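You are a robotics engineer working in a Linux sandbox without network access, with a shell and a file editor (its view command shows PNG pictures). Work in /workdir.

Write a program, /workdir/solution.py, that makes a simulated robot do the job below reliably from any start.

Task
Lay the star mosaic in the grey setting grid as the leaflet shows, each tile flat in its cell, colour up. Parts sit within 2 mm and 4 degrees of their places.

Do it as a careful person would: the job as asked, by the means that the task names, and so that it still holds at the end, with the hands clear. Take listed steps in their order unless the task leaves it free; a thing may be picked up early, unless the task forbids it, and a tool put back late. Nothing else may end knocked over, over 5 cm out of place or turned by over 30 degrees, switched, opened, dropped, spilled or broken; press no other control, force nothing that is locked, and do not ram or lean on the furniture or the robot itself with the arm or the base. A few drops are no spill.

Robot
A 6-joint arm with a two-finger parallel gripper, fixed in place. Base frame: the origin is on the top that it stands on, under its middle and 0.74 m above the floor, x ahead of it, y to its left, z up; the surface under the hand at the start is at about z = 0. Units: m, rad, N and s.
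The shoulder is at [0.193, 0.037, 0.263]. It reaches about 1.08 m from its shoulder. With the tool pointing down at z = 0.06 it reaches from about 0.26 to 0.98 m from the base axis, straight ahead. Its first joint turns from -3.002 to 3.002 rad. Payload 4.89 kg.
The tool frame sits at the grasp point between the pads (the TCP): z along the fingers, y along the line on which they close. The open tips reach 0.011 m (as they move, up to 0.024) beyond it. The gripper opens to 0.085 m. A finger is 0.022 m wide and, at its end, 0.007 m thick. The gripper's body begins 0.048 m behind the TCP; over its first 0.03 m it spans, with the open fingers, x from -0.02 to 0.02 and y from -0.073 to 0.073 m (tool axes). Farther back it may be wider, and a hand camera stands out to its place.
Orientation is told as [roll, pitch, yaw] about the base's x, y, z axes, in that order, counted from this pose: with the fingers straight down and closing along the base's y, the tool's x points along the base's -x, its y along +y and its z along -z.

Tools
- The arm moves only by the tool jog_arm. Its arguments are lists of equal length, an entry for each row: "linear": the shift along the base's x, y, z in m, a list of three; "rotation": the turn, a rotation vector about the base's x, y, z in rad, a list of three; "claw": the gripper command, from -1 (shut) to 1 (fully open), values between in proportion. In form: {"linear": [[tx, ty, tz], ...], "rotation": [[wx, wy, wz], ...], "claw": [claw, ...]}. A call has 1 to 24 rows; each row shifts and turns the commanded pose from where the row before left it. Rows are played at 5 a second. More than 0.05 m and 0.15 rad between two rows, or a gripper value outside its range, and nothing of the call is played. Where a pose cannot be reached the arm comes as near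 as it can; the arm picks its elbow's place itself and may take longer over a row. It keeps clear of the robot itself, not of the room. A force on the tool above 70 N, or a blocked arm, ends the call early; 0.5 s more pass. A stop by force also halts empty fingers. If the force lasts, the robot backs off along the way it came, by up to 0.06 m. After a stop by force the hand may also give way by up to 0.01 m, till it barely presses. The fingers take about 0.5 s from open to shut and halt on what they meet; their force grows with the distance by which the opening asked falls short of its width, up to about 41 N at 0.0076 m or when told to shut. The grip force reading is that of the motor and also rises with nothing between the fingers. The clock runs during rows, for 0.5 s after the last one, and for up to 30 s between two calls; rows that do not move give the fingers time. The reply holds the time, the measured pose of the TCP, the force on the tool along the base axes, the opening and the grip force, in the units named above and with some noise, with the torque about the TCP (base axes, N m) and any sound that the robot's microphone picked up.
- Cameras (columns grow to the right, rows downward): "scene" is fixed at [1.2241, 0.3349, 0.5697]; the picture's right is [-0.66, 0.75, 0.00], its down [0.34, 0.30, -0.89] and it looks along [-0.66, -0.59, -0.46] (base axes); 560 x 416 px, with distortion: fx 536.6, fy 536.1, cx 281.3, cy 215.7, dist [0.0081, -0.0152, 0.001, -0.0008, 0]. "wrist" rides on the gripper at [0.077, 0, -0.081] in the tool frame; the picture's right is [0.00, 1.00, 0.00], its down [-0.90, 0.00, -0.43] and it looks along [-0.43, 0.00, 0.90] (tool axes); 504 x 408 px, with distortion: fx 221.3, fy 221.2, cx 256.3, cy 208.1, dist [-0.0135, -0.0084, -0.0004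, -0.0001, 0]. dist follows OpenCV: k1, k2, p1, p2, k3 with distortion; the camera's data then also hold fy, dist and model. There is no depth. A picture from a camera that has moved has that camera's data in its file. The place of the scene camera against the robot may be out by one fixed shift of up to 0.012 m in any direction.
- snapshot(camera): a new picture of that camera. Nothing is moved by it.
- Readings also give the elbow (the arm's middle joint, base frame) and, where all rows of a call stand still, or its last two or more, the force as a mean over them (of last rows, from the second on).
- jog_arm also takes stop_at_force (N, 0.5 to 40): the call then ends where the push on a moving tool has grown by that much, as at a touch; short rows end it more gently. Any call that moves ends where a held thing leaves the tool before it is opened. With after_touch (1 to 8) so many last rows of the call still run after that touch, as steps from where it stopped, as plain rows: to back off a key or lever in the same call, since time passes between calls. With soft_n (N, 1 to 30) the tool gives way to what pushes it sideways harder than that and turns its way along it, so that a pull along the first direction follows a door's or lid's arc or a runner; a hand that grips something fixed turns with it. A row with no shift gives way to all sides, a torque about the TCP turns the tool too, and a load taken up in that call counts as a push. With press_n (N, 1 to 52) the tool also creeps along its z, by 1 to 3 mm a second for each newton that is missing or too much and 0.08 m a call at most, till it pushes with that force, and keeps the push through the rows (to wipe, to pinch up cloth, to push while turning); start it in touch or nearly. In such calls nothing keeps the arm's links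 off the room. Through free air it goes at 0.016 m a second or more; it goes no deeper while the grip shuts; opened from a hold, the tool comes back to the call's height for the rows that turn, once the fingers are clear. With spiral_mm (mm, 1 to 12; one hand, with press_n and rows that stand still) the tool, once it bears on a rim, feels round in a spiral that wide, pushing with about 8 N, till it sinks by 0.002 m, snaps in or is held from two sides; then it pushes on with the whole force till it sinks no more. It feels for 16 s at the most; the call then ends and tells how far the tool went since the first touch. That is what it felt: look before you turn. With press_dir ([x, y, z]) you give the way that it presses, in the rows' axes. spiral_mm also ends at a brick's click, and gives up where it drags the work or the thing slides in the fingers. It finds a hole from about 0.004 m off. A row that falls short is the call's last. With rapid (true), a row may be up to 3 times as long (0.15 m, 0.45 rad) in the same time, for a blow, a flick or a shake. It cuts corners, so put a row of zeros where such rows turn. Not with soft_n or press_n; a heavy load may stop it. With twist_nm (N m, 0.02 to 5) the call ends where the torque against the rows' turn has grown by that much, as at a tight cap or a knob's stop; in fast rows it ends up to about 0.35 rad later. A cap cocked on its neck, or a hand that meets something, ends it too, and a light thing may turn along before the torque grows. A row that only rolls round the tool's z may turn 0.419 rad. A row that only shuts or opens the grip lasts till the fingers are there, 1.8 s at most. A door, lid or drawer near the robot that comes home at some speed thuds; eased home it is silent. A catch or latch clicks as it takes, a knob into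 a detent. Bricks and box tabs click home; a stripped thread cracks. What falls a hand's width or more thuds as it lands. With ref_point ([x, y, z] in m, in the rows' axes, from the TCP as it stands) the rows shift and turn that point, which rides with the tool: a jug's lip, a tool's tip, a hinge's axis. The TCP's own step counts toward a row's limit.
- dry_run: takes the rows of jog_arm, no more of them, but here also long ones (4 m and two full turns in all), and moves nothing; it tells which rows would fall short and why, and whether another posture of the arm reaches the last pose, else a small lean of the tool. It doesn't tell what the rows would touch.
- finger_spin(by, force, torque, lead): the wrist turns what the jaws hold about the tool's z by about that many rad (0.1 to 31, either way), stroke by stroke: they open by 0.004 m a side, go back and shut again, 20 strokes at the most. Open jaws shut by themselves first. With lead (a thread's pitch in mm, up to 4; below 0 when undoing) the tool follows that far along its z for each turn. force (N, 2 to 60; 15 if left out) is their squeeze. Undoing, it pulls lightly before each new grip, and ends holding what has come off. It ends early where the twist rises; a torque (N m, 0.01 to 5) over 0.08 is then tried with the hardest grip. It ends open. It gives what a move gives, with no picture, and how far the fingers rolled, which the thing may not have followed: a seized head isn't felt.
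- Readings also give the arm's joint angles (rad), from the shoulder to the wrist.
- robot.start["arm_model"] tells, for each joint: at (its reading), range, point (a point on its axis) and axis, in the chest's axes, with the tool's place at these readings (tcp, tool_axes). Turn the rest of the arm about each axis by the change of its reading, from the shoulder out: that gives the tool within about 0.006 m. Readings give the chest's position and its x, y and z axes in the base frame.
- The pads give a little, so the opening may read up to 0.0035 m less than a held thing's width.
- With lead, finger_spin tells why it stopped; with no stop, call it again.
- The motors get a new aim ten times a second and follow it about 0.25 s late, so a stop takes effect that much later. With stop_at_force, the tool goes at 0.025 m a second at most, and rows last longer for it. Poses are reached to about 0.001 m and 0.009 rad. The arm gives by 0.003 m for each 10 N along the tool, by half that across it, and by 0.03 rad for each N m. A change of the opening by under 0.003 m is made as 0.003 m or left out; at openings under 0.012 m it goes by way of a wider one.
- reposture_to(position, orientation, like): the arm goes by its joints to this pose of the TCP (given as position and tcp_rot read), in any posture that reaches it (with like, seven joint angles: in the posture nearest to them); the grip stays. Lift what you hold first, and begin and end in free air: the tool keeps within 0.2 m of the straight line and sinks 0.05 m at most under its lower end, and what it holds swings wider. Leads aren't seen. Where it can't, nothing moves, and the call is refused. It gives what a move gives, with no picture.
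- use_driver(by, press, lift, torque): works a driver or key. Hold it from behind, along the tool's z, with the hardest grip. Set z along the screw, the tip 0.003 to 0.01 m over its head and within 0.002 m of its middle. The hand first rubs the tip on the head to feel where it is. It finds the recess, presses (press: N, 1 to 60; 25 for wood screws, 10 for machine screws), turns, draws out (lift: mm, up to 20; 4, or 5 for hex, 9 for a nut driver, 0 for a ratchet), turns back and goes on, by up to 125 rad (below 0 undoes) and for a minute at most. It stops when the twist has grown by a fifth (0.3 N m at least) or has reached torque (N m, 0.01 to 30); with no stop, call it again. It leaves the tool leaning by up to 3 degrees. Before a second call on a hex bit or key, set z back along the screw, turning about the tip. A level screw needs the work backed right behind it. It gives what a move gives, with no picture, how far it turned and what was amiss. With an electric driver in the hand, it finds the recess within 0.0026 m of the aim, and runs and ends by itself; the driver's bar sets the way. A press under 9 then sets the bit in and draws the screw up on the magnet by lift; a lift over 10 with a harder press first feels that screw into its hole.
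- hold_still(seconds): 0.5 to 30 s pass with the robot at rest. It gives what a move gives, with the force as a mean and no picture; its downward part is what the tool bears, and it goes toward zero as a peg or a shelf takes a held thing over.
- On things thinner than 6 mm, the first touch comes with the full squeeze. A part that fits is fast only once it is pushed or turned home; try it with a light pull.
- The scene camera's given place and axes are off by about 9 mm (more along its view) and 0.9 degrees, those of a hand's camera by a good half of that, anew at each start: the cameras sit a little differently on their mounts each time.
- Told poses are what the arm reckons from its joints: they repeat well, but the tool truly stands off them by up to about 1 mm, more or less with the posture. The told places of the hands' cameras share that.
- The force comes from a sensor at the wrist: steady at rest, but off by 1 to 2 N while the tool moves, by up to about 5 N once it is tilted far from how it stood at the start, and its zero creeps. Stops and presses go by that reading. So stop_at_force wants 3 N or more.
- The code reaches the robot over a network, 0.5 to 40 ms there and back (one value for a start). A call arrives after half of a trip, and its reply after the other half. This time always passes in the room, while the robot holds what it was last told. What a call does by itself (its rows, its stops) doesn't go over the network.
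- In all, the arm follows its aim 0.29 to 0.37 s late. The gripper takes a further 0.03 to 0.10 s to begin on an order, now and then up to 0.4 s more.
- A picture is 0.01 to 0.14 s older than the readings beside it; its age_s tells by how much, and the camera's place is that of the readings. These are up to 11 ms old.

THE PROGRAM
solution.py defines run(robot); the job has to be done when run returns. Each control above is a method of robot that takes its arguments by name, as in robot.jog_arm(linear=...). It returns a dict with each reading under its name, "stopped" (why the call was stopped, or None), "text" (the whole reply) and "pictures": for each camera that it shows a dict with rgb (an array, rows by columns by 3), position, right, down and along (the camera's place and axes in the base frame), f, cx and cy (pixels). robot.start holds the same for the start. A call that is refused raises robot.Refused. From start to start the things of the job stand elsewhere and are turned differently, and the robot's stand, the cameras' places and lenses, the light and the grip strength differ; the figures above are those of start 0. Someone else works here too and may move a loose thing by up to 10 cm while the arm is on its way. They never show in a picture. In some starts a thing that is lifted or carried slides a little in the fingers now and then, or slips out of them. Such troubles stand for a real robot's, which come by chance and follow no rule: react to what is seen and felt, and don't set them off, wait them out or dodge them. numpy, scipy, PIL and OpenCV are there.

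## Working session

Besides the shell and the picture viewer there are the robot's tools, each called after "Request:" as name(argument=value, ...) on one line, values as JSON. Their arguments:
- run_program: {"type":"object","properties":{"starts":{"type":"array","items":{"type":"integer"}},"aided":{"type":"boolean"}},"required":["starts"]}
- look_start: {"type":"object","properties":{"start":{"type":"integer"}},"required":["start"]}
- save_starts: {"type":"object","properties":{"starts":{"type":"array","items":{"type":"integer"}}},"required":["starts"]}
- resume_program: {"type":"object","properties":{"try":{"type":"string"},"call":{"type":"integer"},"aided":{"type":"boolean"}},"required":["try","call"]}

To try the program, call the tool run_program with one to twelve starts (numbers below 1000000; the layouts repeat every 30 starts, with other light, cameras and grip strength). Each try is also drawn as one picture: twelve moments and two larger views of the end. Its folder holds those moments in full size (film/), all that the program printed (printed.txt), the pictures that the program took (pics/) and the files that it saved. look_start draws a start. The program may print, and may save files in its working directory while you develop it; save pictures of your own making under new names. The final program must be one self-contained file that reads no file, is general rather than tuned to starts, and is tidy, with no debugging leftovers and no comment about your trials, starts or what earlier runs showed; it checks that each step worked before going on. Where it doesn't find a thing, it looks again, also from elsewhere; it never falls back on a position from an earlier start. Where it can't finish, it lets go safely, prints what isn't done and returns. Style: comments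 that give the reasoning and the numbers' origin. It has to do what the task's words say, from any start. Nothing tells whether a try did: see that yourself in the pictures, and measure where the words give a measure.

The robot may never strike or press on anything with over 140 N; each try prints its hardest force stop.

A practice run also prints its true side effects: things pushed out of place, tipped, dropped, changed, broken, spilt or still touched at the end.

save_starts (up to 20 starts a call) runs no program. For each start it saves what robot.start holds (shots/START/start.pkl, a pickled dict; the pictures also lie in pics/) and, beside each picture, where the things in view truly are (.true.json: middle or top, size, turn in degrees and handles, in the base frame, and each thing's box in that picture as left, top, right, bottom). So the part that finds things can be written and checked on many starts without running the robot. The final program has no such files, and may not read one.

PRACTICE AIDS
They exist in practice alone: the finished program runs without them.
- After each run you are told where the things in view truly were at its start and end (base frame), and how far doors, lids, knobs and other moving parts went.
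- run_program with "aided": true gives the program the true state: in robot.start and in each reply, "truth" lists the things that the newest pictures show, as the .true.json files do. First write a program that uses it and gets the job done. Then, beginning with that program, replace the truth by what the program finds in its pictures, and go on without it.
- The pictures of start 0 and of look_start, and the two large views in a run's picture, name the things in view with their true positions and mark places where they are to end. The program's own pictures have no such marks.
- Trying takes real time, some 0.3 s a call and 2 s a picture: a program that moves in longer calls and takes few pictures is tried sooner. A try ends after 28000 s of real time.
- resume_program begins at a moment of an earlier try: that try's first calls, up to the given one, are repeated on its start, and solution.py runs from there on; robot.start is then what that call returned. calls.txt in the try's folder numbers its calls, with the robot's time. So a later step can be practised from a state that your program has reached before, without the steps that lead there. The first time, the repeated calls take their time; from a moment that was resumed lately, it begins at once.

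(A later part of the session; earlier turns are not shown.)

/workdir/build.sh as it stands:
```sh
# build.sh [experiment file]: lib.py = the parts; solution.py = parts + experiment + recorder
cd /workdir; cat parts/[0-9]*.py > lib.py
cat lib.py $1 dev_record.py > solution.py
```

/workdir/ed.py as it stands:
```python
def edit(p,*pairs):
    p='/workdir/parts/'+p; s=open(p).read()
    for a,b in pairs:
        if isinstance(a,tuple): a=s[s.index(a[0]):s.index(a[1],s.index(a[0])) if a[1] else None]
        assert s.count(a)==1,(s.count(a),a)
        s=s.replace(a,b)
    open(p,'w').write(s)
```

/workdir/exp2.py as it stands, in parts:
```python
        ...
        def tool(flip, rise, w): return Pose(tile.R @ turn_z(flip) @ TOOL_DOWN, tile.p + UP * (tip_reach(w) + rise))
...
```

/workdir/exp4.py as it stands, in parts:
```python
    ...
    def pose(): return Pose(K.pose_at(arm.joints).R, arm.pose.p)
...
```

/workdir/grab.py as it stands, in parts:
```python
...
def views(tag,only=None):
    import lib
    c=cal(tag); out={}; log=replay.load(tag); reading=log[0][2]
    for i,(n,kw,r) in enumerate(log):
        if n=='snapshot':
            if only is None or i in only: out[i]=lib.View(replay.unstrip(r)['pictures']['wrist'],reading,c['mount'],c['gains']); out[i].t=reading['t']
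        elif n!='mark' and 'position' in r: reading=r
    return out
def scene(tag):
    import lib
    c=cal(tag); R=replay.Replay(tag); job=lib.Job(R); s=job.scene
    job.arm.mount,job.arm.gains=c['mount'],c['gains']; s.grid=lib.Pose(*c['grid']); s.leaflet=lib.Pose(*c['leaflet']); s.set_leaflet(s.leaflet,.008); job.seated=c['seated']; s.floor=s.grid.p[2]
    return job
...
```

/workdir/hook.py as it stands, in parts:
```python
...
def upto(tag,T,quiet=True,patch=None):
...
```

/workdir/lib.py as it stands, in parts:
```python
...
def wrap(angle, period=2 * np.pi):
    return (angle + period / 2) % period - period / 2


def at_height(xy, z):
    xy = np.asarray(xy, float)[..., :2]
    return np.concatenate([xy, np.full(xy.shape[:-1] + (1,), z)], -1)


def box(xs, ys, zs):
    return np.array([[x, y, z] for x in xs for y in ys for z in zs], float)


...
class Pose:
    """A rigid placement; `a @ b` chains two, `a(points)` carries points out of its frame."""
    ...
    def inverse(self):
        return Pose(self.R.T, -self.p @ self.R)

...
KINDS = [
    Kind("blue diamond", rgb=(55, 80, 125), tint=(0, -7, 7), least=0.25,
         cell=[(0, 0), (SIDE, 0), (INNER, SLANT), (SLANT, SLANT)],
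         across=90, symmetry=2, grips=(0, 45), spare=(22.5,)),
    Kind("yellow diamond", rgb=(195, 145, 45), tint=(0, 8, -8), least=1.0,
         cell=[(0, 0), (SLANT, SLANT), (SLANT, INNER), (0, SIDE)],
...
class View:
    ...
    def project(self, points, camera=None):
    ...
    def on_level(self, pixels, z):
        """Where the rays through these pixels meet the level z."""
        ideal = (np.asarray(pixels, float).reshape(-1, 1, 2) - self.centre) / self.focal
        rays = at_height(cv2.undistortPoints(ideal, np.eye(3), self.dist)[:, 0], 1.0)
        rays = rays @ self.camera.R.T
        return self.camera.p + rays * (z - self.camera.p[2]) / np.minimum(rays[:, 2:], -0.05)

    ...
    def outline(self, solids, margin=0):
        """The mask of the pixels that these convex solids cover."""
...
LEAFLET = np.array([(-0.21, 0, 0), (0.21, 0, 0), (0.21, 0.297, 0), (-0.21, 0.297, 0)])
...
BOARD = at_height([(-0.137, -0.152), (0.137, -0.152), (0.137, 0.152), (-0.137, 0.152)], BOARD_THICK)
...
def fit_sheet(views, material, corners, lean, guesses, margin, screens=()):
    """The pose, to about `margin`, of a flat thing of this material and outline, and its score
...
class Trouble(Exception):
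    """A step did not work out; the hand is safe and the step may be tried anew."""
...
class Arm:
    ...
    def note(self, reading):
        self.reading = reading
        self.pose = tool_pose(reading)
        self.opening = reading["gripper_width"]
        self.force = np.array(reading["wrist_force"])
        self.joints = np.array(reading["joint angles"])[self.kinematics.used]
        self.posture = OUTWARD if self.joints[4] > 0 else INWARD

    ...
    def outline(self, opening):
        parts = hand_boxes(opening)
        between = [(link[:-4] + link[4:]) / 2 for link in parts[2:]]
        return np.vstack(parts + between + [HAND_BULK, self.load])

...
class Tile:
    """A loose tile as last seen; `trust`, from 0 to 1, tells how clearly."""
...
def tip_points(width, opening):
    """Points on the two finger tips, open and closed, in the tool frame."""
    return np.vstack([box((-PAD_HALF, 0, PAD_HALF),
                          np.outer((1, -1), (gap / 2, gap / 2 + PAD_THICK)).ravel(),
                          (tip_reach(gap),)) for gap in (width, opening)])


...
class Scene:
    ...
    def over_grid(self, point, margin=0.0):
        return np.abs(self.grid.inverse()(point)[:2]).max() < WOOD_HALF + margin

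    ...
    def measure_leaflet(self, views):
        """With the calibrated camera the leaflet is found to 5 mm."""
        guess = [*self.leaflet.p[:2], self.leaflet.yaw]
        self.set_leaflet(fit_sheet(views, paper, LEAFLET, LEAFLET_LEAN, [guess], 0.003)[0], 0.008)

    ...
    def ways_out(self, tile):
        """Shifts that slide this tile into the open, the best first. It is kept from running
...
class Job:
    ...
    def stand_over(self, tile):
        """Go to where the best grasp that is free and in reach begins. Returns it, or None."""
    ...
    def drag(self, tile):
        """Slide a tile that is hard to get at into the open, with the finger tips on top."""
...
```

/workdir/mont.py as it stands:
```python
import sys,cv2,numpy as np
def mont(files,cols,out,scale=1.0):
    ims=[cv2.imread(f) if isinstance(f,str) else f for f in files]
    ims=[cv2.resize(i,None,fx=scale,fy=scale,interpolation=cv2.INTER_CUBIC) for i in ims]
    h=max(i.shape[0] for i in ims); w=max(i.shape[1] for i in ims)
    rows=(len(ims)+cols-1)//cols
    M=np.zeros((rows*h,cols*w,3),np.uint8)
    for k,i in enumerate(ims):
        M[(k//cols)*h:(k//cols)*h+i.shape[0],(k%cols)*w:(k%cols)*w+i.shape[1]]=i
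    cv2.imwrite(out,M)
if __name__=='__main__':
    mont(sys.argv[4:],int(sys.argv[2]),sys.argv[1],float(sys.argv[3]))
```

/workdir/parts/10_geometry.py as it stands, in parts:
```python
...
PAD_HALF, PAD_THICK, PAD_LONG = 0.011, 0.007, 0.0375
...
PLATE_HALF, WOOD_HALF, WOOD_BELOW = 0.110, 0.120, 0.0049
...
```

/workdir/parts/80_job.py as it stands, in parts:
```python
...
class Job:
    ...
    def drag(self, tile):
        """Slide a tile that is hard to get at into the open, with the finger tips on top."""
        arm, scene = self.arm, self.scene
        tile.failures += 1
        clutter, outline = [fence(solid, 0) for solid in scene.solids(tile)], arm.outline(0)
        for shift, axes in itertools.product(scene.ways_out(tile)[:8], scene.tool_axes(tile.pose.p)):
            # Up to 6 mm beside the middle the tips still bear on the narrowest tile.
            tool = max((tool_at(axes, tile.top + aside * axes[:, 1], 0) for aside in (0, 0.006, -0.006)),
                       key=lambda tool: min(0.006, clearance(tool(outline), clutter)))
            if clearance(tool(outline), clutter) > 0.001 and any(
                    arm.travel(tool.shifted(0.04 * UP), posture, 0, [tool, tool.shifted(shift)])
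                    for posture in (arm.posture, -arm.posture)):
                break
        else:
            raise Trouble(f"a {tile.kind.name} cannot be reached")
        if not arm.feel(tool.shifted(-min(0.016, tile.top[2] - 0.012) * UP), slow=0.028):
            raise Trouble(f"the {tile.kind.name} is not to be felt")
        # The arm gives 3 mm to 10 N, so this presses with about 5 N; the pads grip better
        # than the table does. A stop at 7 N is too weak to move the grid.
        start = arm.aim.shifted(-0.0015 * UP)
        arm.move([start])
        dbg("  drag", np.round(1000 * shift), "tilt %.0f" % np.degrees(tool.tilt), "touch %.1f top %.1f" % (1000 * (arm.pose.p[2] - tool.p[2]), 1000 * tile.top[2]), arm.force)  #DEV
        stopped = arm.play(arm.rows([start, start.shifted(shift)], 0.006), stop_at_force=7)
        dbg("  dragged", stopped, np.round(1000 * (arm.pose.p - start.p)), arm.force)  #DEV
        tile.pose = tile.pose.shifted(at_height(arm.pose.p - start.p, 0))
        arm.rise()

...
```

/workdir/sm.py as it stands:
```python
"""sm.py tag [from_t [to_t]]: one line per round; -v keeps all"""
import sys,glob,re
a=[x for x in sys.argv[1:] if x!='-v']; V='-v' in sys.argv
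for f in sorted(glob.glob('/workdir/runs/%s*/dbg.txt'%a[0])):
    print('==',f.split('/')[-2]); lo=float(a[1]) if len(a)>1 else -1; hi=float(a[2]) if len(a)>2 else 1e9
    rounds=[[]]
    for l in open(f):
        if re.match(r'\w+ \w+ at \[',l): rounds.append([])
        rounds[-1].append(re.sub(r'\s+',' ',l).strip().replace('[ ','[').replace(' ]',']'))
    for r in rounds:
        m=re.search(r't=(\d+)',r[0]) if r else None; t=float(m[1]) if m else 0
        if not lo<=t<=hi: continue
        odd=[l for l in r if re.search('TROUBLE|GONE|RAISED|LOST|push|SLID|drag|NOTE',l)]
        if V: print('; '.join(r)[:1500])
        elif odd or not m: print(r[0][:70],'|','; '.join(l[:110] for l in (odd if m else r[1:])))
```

```bash
cd /workdir && cat > t_new.py <<'EOF'
"""board fit and leaflet fit on the recorded survey views"""
import sys,grab,lib,numpy as np,cv2,time
from lib import *
from mont import mont
lib.dbg=lambda *a:None
ims=[]
for tag in sys.argv[1:]:
    c=grab.cal(tag); V=grab.views(tag,range(c['calls'])); allv=list(V.values()); vs=allv[-2:]
    job=grab.scene(tag); s=job.scene
    for v in vs:
        side=np.sign((v.on_level([v.centre+[0,-30]],0)[0]-s.grid.p)@s.leaflet.R[:,0]); point=at_height(s.grid.p+side*.3*s.leaflet.R[:,0],0)
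        guesses = [(point + shift)[:2].tolist() + [s.leaflet.yaw] for shift in box(*[np.linspace(-0.16, 0.16, 21)] * 2, (0,))]
        t=time.process_time(); pose,score=fit_sheet([v],wood,BOARD,np.eye(3),guesses,.005,s.screens+[s.base])
        print(tag,side,'%.2f'%score,np.round(pose.p[:2],3),'yaw rel %.1f'%np.degrees(wrap(pose.yaw-s.leaflet.yaw)),'%.2fs'%(time.process_time()-t))
        im=np.uint8(np.clip(v.rgb[...,::-1],0,255)).copy(); cv2.polylines(im,[np.int32(v.project(pose(BOARD)))],True,(0,255,0),1); ims.append(im)
    L=s.leaflet; s.measure_leaflet(allv[1:]); print('   leaflet moved',np.round(1000*(s.leaflet.p-L.p),1),'%.1f'%np.degrees(s.leaflet.yaw-L.yaw))
mont(ims[:12],4,'v/a.png',.75)
EOF
python t_new.py 019_start107 019_start72 019_start74 019_start61 019_start111 019_start92 019_start69 019_start112 019_start115 019_start116
```

```text
019_start107 1.0 0.70 [ 0.618 -0.078] yaw rel 1.1 0.10s
019_start107 -1.0 0.78 [0.202 0.334] yaw rel 1.0 0.09s
   leaflet moved [2.9 9.4 0. ] 0.6
019_start72 1.0 0.73 [ 0.617 -0.077] yaw rel -1.3 0.13s
019_start72 -1.0 0.73 [0.207 0.333] yaw rel -0.6 0.14s
   leaflet moved [13.4  3.8  0. ] -0.8
019_start74 1.0 0.61 [ 0.21  -0.382] yaw rel 1.7 0.10s
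019_start74 -1.0 0.65 [ 0.79  -0.382] yaw rel 0.8 0.10s
   leaflet moved [3.5 5.1 0. ] 0.4
019_start61 1.0 0.49 [ 0.213 -0.279] yaw rel 0.7 0.10s
019_start61 -1.0 0.77 [ 0.793 -0.283] yaw rel 1.2 0.10s
   leaflet moved [28.8 -5.9  0. ] -358.9
019_start111 1.0 0.78 [ 0.213 -0.383] yaw rel 0.4 0.10s
019_start111 -1.0 0.81 [ 0.793 -0.383] yaw rel 0.6 0.10s
   leaflet moved [-1.1 -0.7  0. ] -359.0
019_start92 1.0 0.78 [ 0.614 -0.078] yaw rel 0.1 0.10s
019_start92 -1.0 0.70 [0.204 0.33 ] yaw rel 0.7 0.13s
   leaflet moved [-4.9  4.9  0. ] 0.0
019_start69 1.0 0.77 [ 0.619 -0.077] yaw rel -0.0 0.10s
019_start69 -1.0 0.75 [0.21  0.333] yaw rel 0.2 0.10s
   leaflet moved [-3.  10.6  0. ] -0.2
019_start112 1.0 0.73 [ 0.696 -0.164] yaw rel -2.7 0.10s
019_start112 -1.0 0.56 [0.279 0.263] yaw rel -1.8 0.10s
   leaflet moved [-11.9   2.4   0. ] -2.0
019_start115 1.0 0.67 [ 0.206 -0.38 ] yaw rel 1.5 0.11s
019_start115 -1.0 0.77 [ 0.788 -0.38 ] yaw rel 0.4 0.15s
   leaflet moved [ 1.2 -2.9  0. ] 2.6
019_start116 1.0 0.65 [ 0.38  -0.399] yaw rel -0.8 0.10s
019_start116 -1.0 0.70 [0.382 0.191] yaw rel -0.8 0.10s
   leaflet moved [ 6.3 12.3  0. ] -0.1
```

View /workdir/v/a.png

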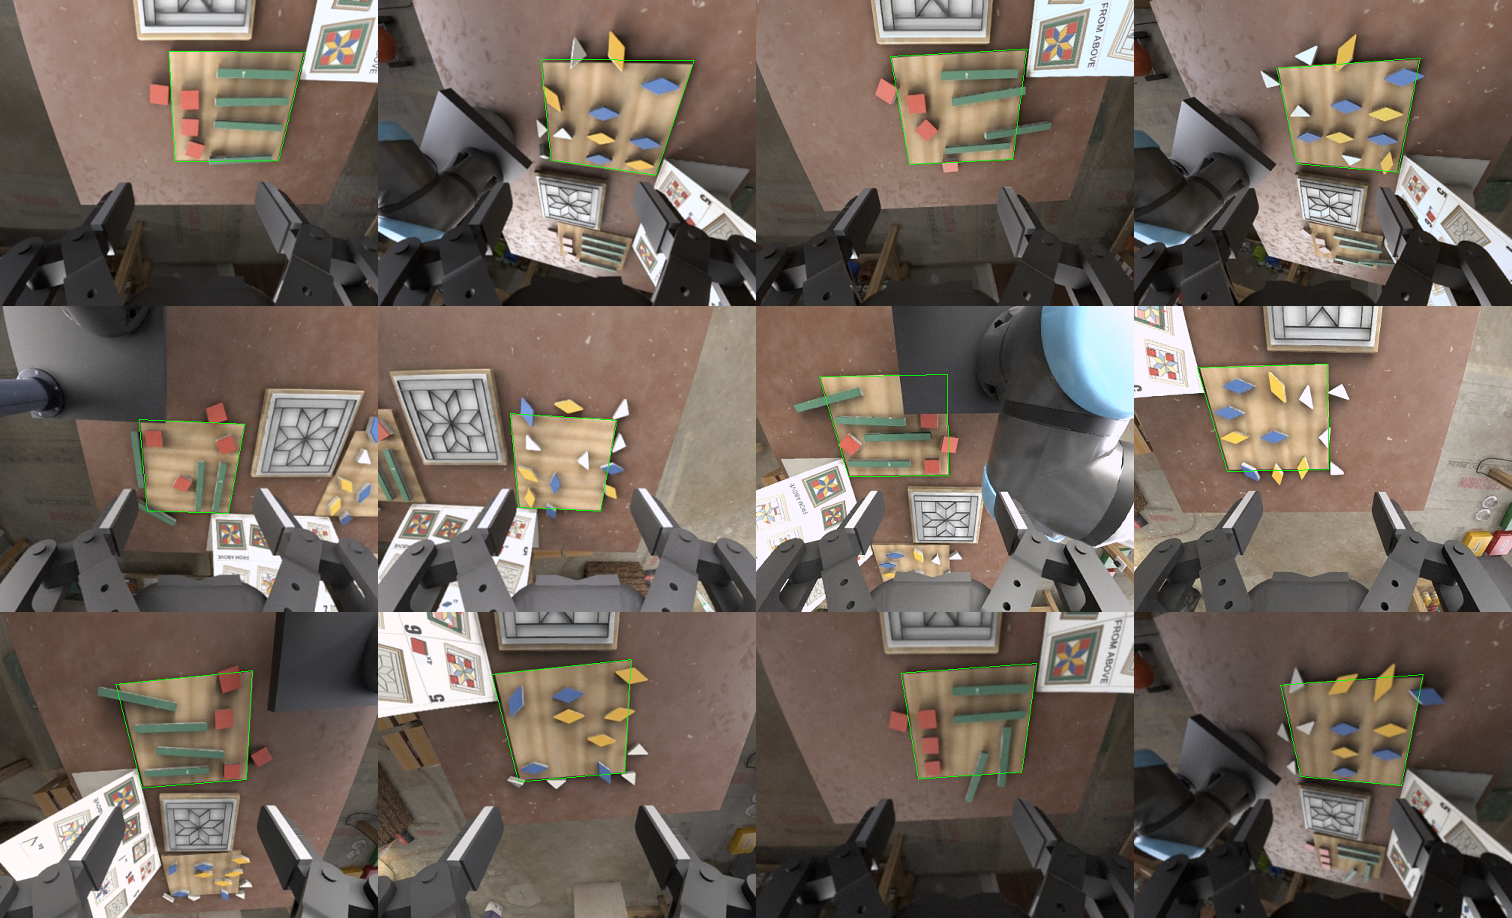

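```bash
cd /workdir && cat > t_new2.py <<'EOF'
import sys,grab,lib,numpy as np,cv2,time
from lib import *
from mont import mont
lib.dbg=lambda *a:None
ims=[]
for tag in sys.argv[1:]:
    c=grab.cal(tag); V=grab.views(tag,range(c['calls'])); allv=list(V.values())
    job=grab.scene(tag); s=job.scene
    s.measure_leaflet(allv[1:])
    cnt=[(v.outline([s.leaflet(LEAFLET)])&(1-v.hand)).sum() for v in allv]
    for k in np.argsort(cnt)[::-1][[0,2]]:
        v=allv[k]; im=np.uint8(np.clip(v.rgb[...,::-1],0,255)).copy()
        P=s.leaflet(np.vstack([np.linspace(a,b,12) for a,b in zip(LEAFLET,np.roll(LEAFLET,-1,0))]))
        ok=(P-v.camera.p)@v.camera.R[:,2]>.05
        for q in v.project(P[ok]): cv2.circle(im,tuple(np.int32(q).tolist()),2,(0,255,0),-1)
        ims.append(im)
mont(ims[:12],4,'v/a.png',.75)
EOF
python t_new2.py 019_start107 019_start72 019_start74 019_start61 019_start112 019_start116
cat > t_new3.py <<'EOF'
import sys,grab,lib,hook,numpy as np,cv2,time,collections
from lib import *
lib.dbg=print
tag=sys.argv[1]; T=float(sys.argv[2]); P=np.array([float(x) for x in sys.argv[3:5]])
m,old,views=hook.upto(tag,T)
c=grab.cal(tag); allv=list(grab.views(tag,range(c['calls'])).values())
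job=grab.scene(tag); s=job.scene; arm=job.arm
s.measure_leaflet(allv[1:]); s.grid=Pose(old.scene.grid.R,old.scene.grid.p)
for v in allv[-2:]:
    side=np.sign((v.on_level([v.centre+[0,-30]],0)[0]-s.grid.p)@s.leaflet.R[:,0]); point=at_height(s.grid.p+side*.3*s.leaflet.R[:,0],0)
    guesses = [(point + shift)[:2].tolist() + [s.leaflet.yaw] for shift in box(*[np.linspace(-0.16, 0.16, 21)] * 2, (0,))]
    s.boards.append(fit_sheet([v],wood,BOARD,np.eye(3),guesses,.005,s.screens+[s.base])[0](BOARD))
s.laid=[(KINDS[m.KINDS.index(k)],i) for k,i in old.scene.laid]
s.tiles=[Tile(KINDS[m.KINDS.index(t.kind)],Pose(t.pose.R,t.pose.p),t.trust) for t in old.scene.tiles]
arm.note(old.arm.reading); arm.aim=arm.pose
arm.in_reach=lambda *a:True
def mv(path,opening=None,step=0): arm.aim=arm.pose=path[-1]
arm.move=mv
def cp(p): arm.posture=p; return False
tile=min(s.tiles,key=lambda t:np.linalg.norm(t.pose.p[:2]-P))
print(tile.kind.name,np.round(tile.pose.p,4),np.round(tile.pose.R[:,2],2),'in grid',np.round(s.grid.inverse()(tile.pose.p),3))
t=time.process_time(); w=s.ways_out(tile); print(np.round(w[:5]@s.grid.R*1000)[:,:2].tolist(),time.process_time()-t)
arm.change_posture=lambda p:False
t=time.process_time(); g=job.stand_over(tile); print('grasp',g and (g.upright,g.cost,np.degrees((tile.pose@g.tool).tilt)),time.process_time()-t)
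def feel(*a,**k): print('feel at tilt',np.degrees(arm.aim.tilt)); raise SystemExit
arm.feel=feel
try: job.drag(tile)
except Trouble as e: print(e)
EOF
(python t_new3.py 019_start107 400 0.323 0.217 & python t_new3.py 019_start74 600 0.76 -0.535; wait); python sm.py 019_start72 | head -20 | cut -c1-150;  python sm.py 019_start74 | head -20| cut -c1-150; python sm.py 019_start107 | head -12| cut -c1-150
```

```text
time
yellow diamond [0.3253 0.2168 0.0229] [-0. -0.  1.] in grid [ 0.098  0.136 -0.   ]
[[68.0, 18.0], [89.0, 12.0], [90.0, -0.0], [-8.0, 18.0], [8.0, 18.0]] 0.3064754900000004
grasp None 0.5807930040000002
feel at tilt 0.0
== 019_start72
calibrated 7 0.40 | TROUBLE the views of the grid do not agree; calibrated 7 0.94; gauge 0.52 level 24.2; body 0.59 tilt 28 glaze 0.01; body 0.43 tilt
blue diamond at [0.297 0.382 0.027] t=153 f0 0.80 | TROUBLE nothing is to be felt where a face should be
blue diamond at [0.298 0.381 0.026] t=164 f1 1.00 | TROUBLE a finger met something beside the blue diamond
yellow diamond at [0.224 0.306 0.024] t=299 f0 0.77 | TROUBLE the arm did not get through: stopped in row 7: the held thing left the tool; the command
yellow diamond at [0.381 0.182 0.044] t=321 f0 1.00 | TROUBLE a yellow diamond cannot be reached
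yellow diamond at [0.34 0.231 0.018] t=328 f1 1.00 | TROUBLE a yellow diamond cannot be reached
yellow diamond at [0.338 0.23 0.022] t=366 f2 1.00 | TROUBLE a yellow diamond cannot be reached
yellow diamond at [0.36 0.35 0.02] t=378 f0 0.71 | TROUBLE a yellow diamond cannot be reached
yellow diamond at [0.36 0.347 0.025] t=393 f1 1.00 | TROUBLE a yellow diamond cannot be reached
yellow diamond at [0.36 0.346 0.026] t=404 f2 1.00 | TROUBLE a yellow diamond cannot be reached
yellow diamond at [0.341 0.23 0.022] t=485 f3 1.00 | TROUBLE a yellow diamond cannot be reached
yellow diamond at [0.36 0.347 0.026] t=500 f3 1.00 | TROUBLE a yellow diamond cannot be reached
yellow diamond at [0.341 0.231 0.024] t=512 f4 1.00 | TROUBLE a yellow diamond cannot be reached
yellow diamond at [0.36 0.347 0.025] t=524 f4 1.00 | TROUBLE a yellow diamond cannot be reached
yellow diamond at [0.338 0.258 0.05] t=538 f0 0.42 | GONE
yellow diamond at [0.338 0.23 0.022] t=559 f5 1.00 | TROUBLE a yellow diamond cannot be reached
yellow diamond at [0.36 0.347 0.025] t=570 f5 1.00 | TROUBLE a yellow diamond cannot be reached
yellow diamond at [0.34 0.232 0.02] t=582 f6 1.00 | TROUBLE the fingers did not close on the sides of the yellow diamond
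yellow diamond at [0.359 0.348 0.024] t=611 f6 1.00 | TROUBLE a yellow diamond cannot be reached
== 019_start74
calibrated 7 0.99 | gauge 0.26 level 23.9; body 0.66 tilt 20 glaze 0.31; body 0.43 tilt 79 glaze 0.03; body 0.43 tilt 156 glaze 0.00; mount [0.0028 0.
blue diamond at [0.759 -0.543 0.015] t=202 f0 0.49 | TROUBLE a blue diamond cannot be reached
blue diamond at [0.759 -0.538 0.024] t=216 f1 1.00 | TROUBLE a blue diamond cannot be reached
blue diamond at [0.759 -0.538 0.024] t=231 f2 1.00 | TROUBLE a blue diamond cannot be reached
blue diamond at [0.759 -0.538 0.024] t=242 f3 1.00 | TROUBLE a blue diamond cannot be reached
blue diamond at [0.759 -0.538 0.024] t=253 f4 1.00 | TROUBLE a blue diamond cannot be reached
blue diamond at [0.759 -0.538 0.025] t=268 f5 1.00 | TROUBLE a blue diamond cannot be reached
blue diamond at [0.759 -0.538 0.025] t=279 f6 1.00 | TROUBLE a blue diamond cannot be reached
blue diamond at [0.759 -0.538 0.025] t=292 f7 1.00 | TROUBLE a blue diamond cannot be reached
blue diamond at [0.759 -0.538 0.025] t=305 f8 1.00 | TROUBLE a blue diamond cannot be reached
blue diamond at [0.759 -0.538 0.024] t=318 f9 1.00 | TROUBLE a blue diamond cannot be reached
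blue diamond at [0.759 -0.538 0.023] t=328 f10 1.00 | TROUBLE a blue diamond cannot be reached
blue diamond at [0.759 -0.539 0.023] t=336 f11 1.00 | TROUBLE a blue diamond cannot be reached
blue diamond at [0.759 -0.538 0.024] t=350 f12 1.00 | TROUBLE a blue diamond cannot be reached
blue diamond at [0.759 -0.538 0.025] t=360 f13 1.00 | TROUBLE a blue diamond cannot be reached
== 019_start107
calibrated 7 0.87 | gauge 0.43 level 24.1; body 0.39 tilt 32 glaze 0.06; body 0.90 tilt 86 glaze 0.34; body 0.24 tilt 85 glaze 0.03; body 0.23 tilt 58
yellow diamond at [0.221 0.308 0.028] t=371 f0 0.48 | TROUBLE the arm did not get through: stopped in row 6: the held thing left the tool; the command
yellow diamond at [0.356 0.171 0.044] t=391 f0 1.00 | TROUBLE a yellow diamond cannot be reached
yellow diamond at [0.321 0.215 0.018] t=411 f1 1.00 | TROUBLE a yellow diamond cannot be reached
yellow diamond at [0.324 0.218 0.024] t=424 f2 1.00 | TROUBLE a yellow diamond cannot be reached
yellow diamond at [0.321 0.216 0.025] t=437 f3 1.00 | TROUBLE a yellow diamond cannot be reached
yellow diamond at [0.324 0.218 0.024] t=450 f4 1.00 | TROUBLE a yellow diamond cannot be reached
yellow diamond at [0.322 0.216 0.022] t=463 f5 1.00 | TROUBLE a yellow diamond cannot be reached
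yellow diamond at [0.324 0.218 0.025] t=476 f6 1.00 | TROUBLE a yellow diamond cannot be reached
yellow diamond at [0.324 0.218 0.024] t=488 f7 1.00 | TROUBLE a yellow diamond cannot be reached
yellow diamond at [0.323 0.218 0.022] t=502 f8 1.00 | TROUBLE a yellow diamond cannot be reachedTraceback (most recent call last):
  File "/workdir/t_new3.py", line 5, in <module>
    m,old,views=hook.upto(tag,T)
                ~~~~~~~~~^^^^^^^
  File "/workdir/hook.py", line 14, in upto
    try: job.prepare(R.start); job.lay_all()
                               ~~~~~~~~~~~^^
  File "sol", line 2020, in lay_all
sol.Stuck: trying again does not help
```

View /workdir/v/a.png

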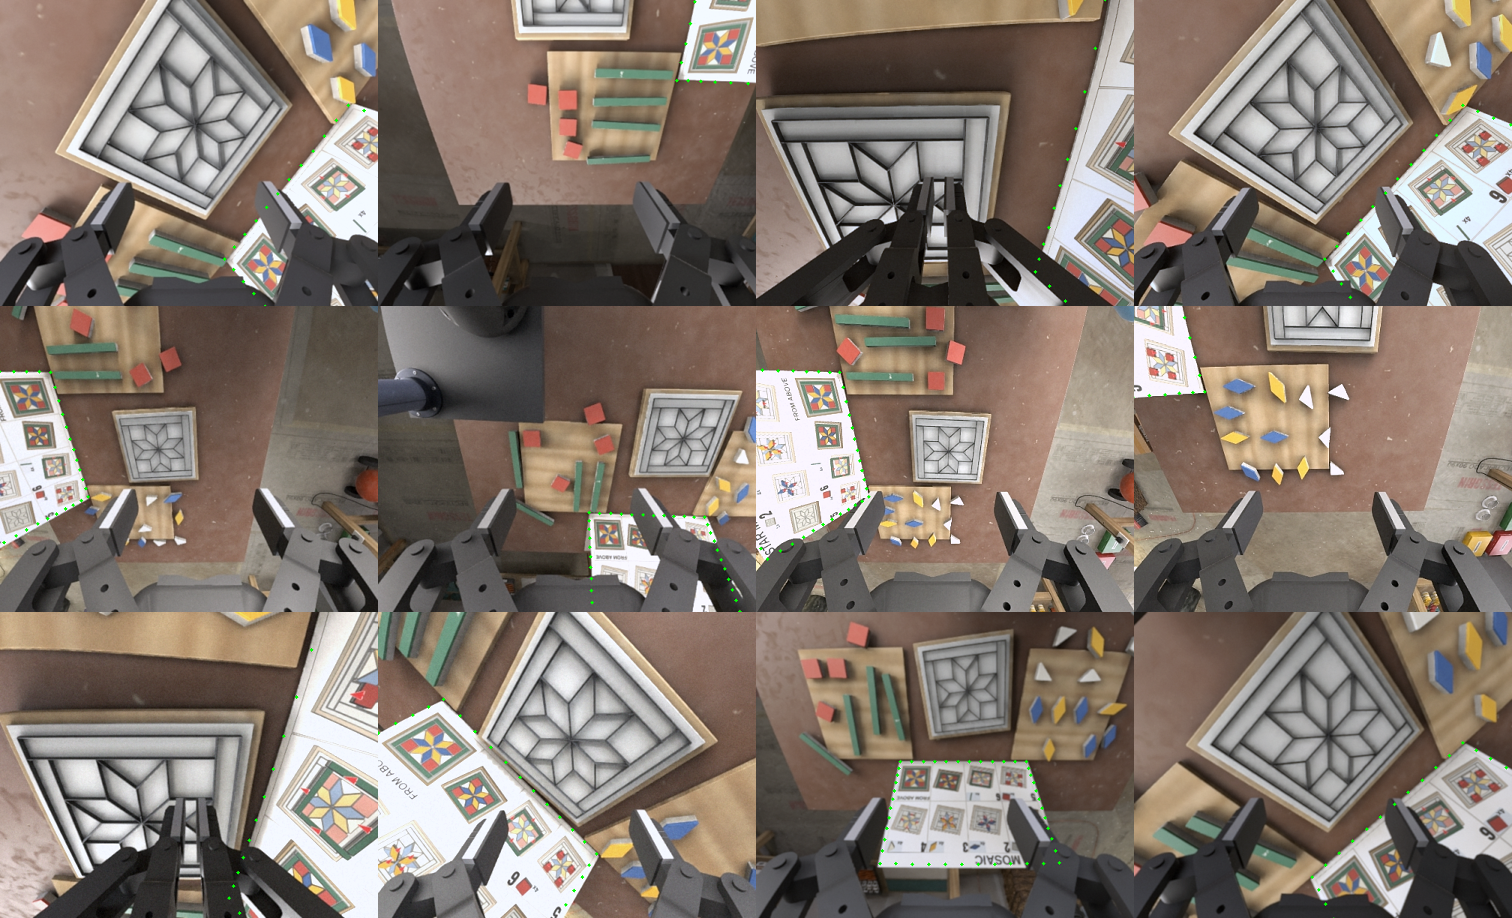

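```bash
cd /workdir && (python t_new3.py 019_start74 214 0.76 -0.535 > /tmp/a.txt 2>&1 & python t_new3.py 019_start72 400 0.36 0.346 > /tmp/b.txt 2>&1; wait); cat /tmp/a.txt /tmp/b.txt;  python t_new3.py 019_start72 370 0.34 0.23
```

```text
time
blue diamond [ 0.7591 -0.5383  0.024 ] [ 0.   -0.29  0.96] in grid [ 0.237 -0.295  0.001]
[[13.0, -48.0], [19.0, -46.0], [5.0, -40.0], [25.0, -43.0], [37.0, -48.0]] 0.20407115200000092
grasp (False, np.float64(1.1574564373014384), np.float64(1.0215893145386958)) 0.21686603999999932
feel at tilt 0.0
time
yellow diamond [0.3588 0.3478 0.0277] [0. 0. 1.] in grid [0.158 0.212 0.004]
[[-23.0, 87.0], [-38.0, 92.0], [-14.0, 109.0], [14.0, 109.0], [-0.0, 110.0]] 0.31772897599999794
grasp (True, 0.0, np.float64(0.0)) 0.03550430700000362
feel at tilt 0.0
time
yellow diamond [0.3356 0.2282 0.0311] [0. 0. 1.] in grid [0.06  0.14  0.007]
[[-14.0, 14.0], [-26.0, 15.0], [26.0, 15.0], [14.0, 14.0], [37.0, 15.0]] 0.3577328439999974
grasp None 0.6305608000000049
feel at tilt 0.0
```

```bash
cd /workdir && cat > /tmp/e.py <<'EOF'
from ed import edit
edit('80_job.py',
('''            raise Trouble(f"the {tile.kind.name} is not to be felt")
''','''            raise Trouble(f"the {tile.kind.name} is not to be felt")
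        level = arm.pose(tip_points(0, 0))[:, 2].min()
        if scene.over_grid(tool.p, PAD_HALF) and abs(level - scene.floor + WOOD_BELOW) < 0.001:
            raise Trouble("the fingers have met the base of the grid")
'''))
EOF
PYTHONPATH=/workdir python /tmp/e.py && sh build.sh && python -c "import solution" && cp -r parts parts_020
```

```text
(no output)
```

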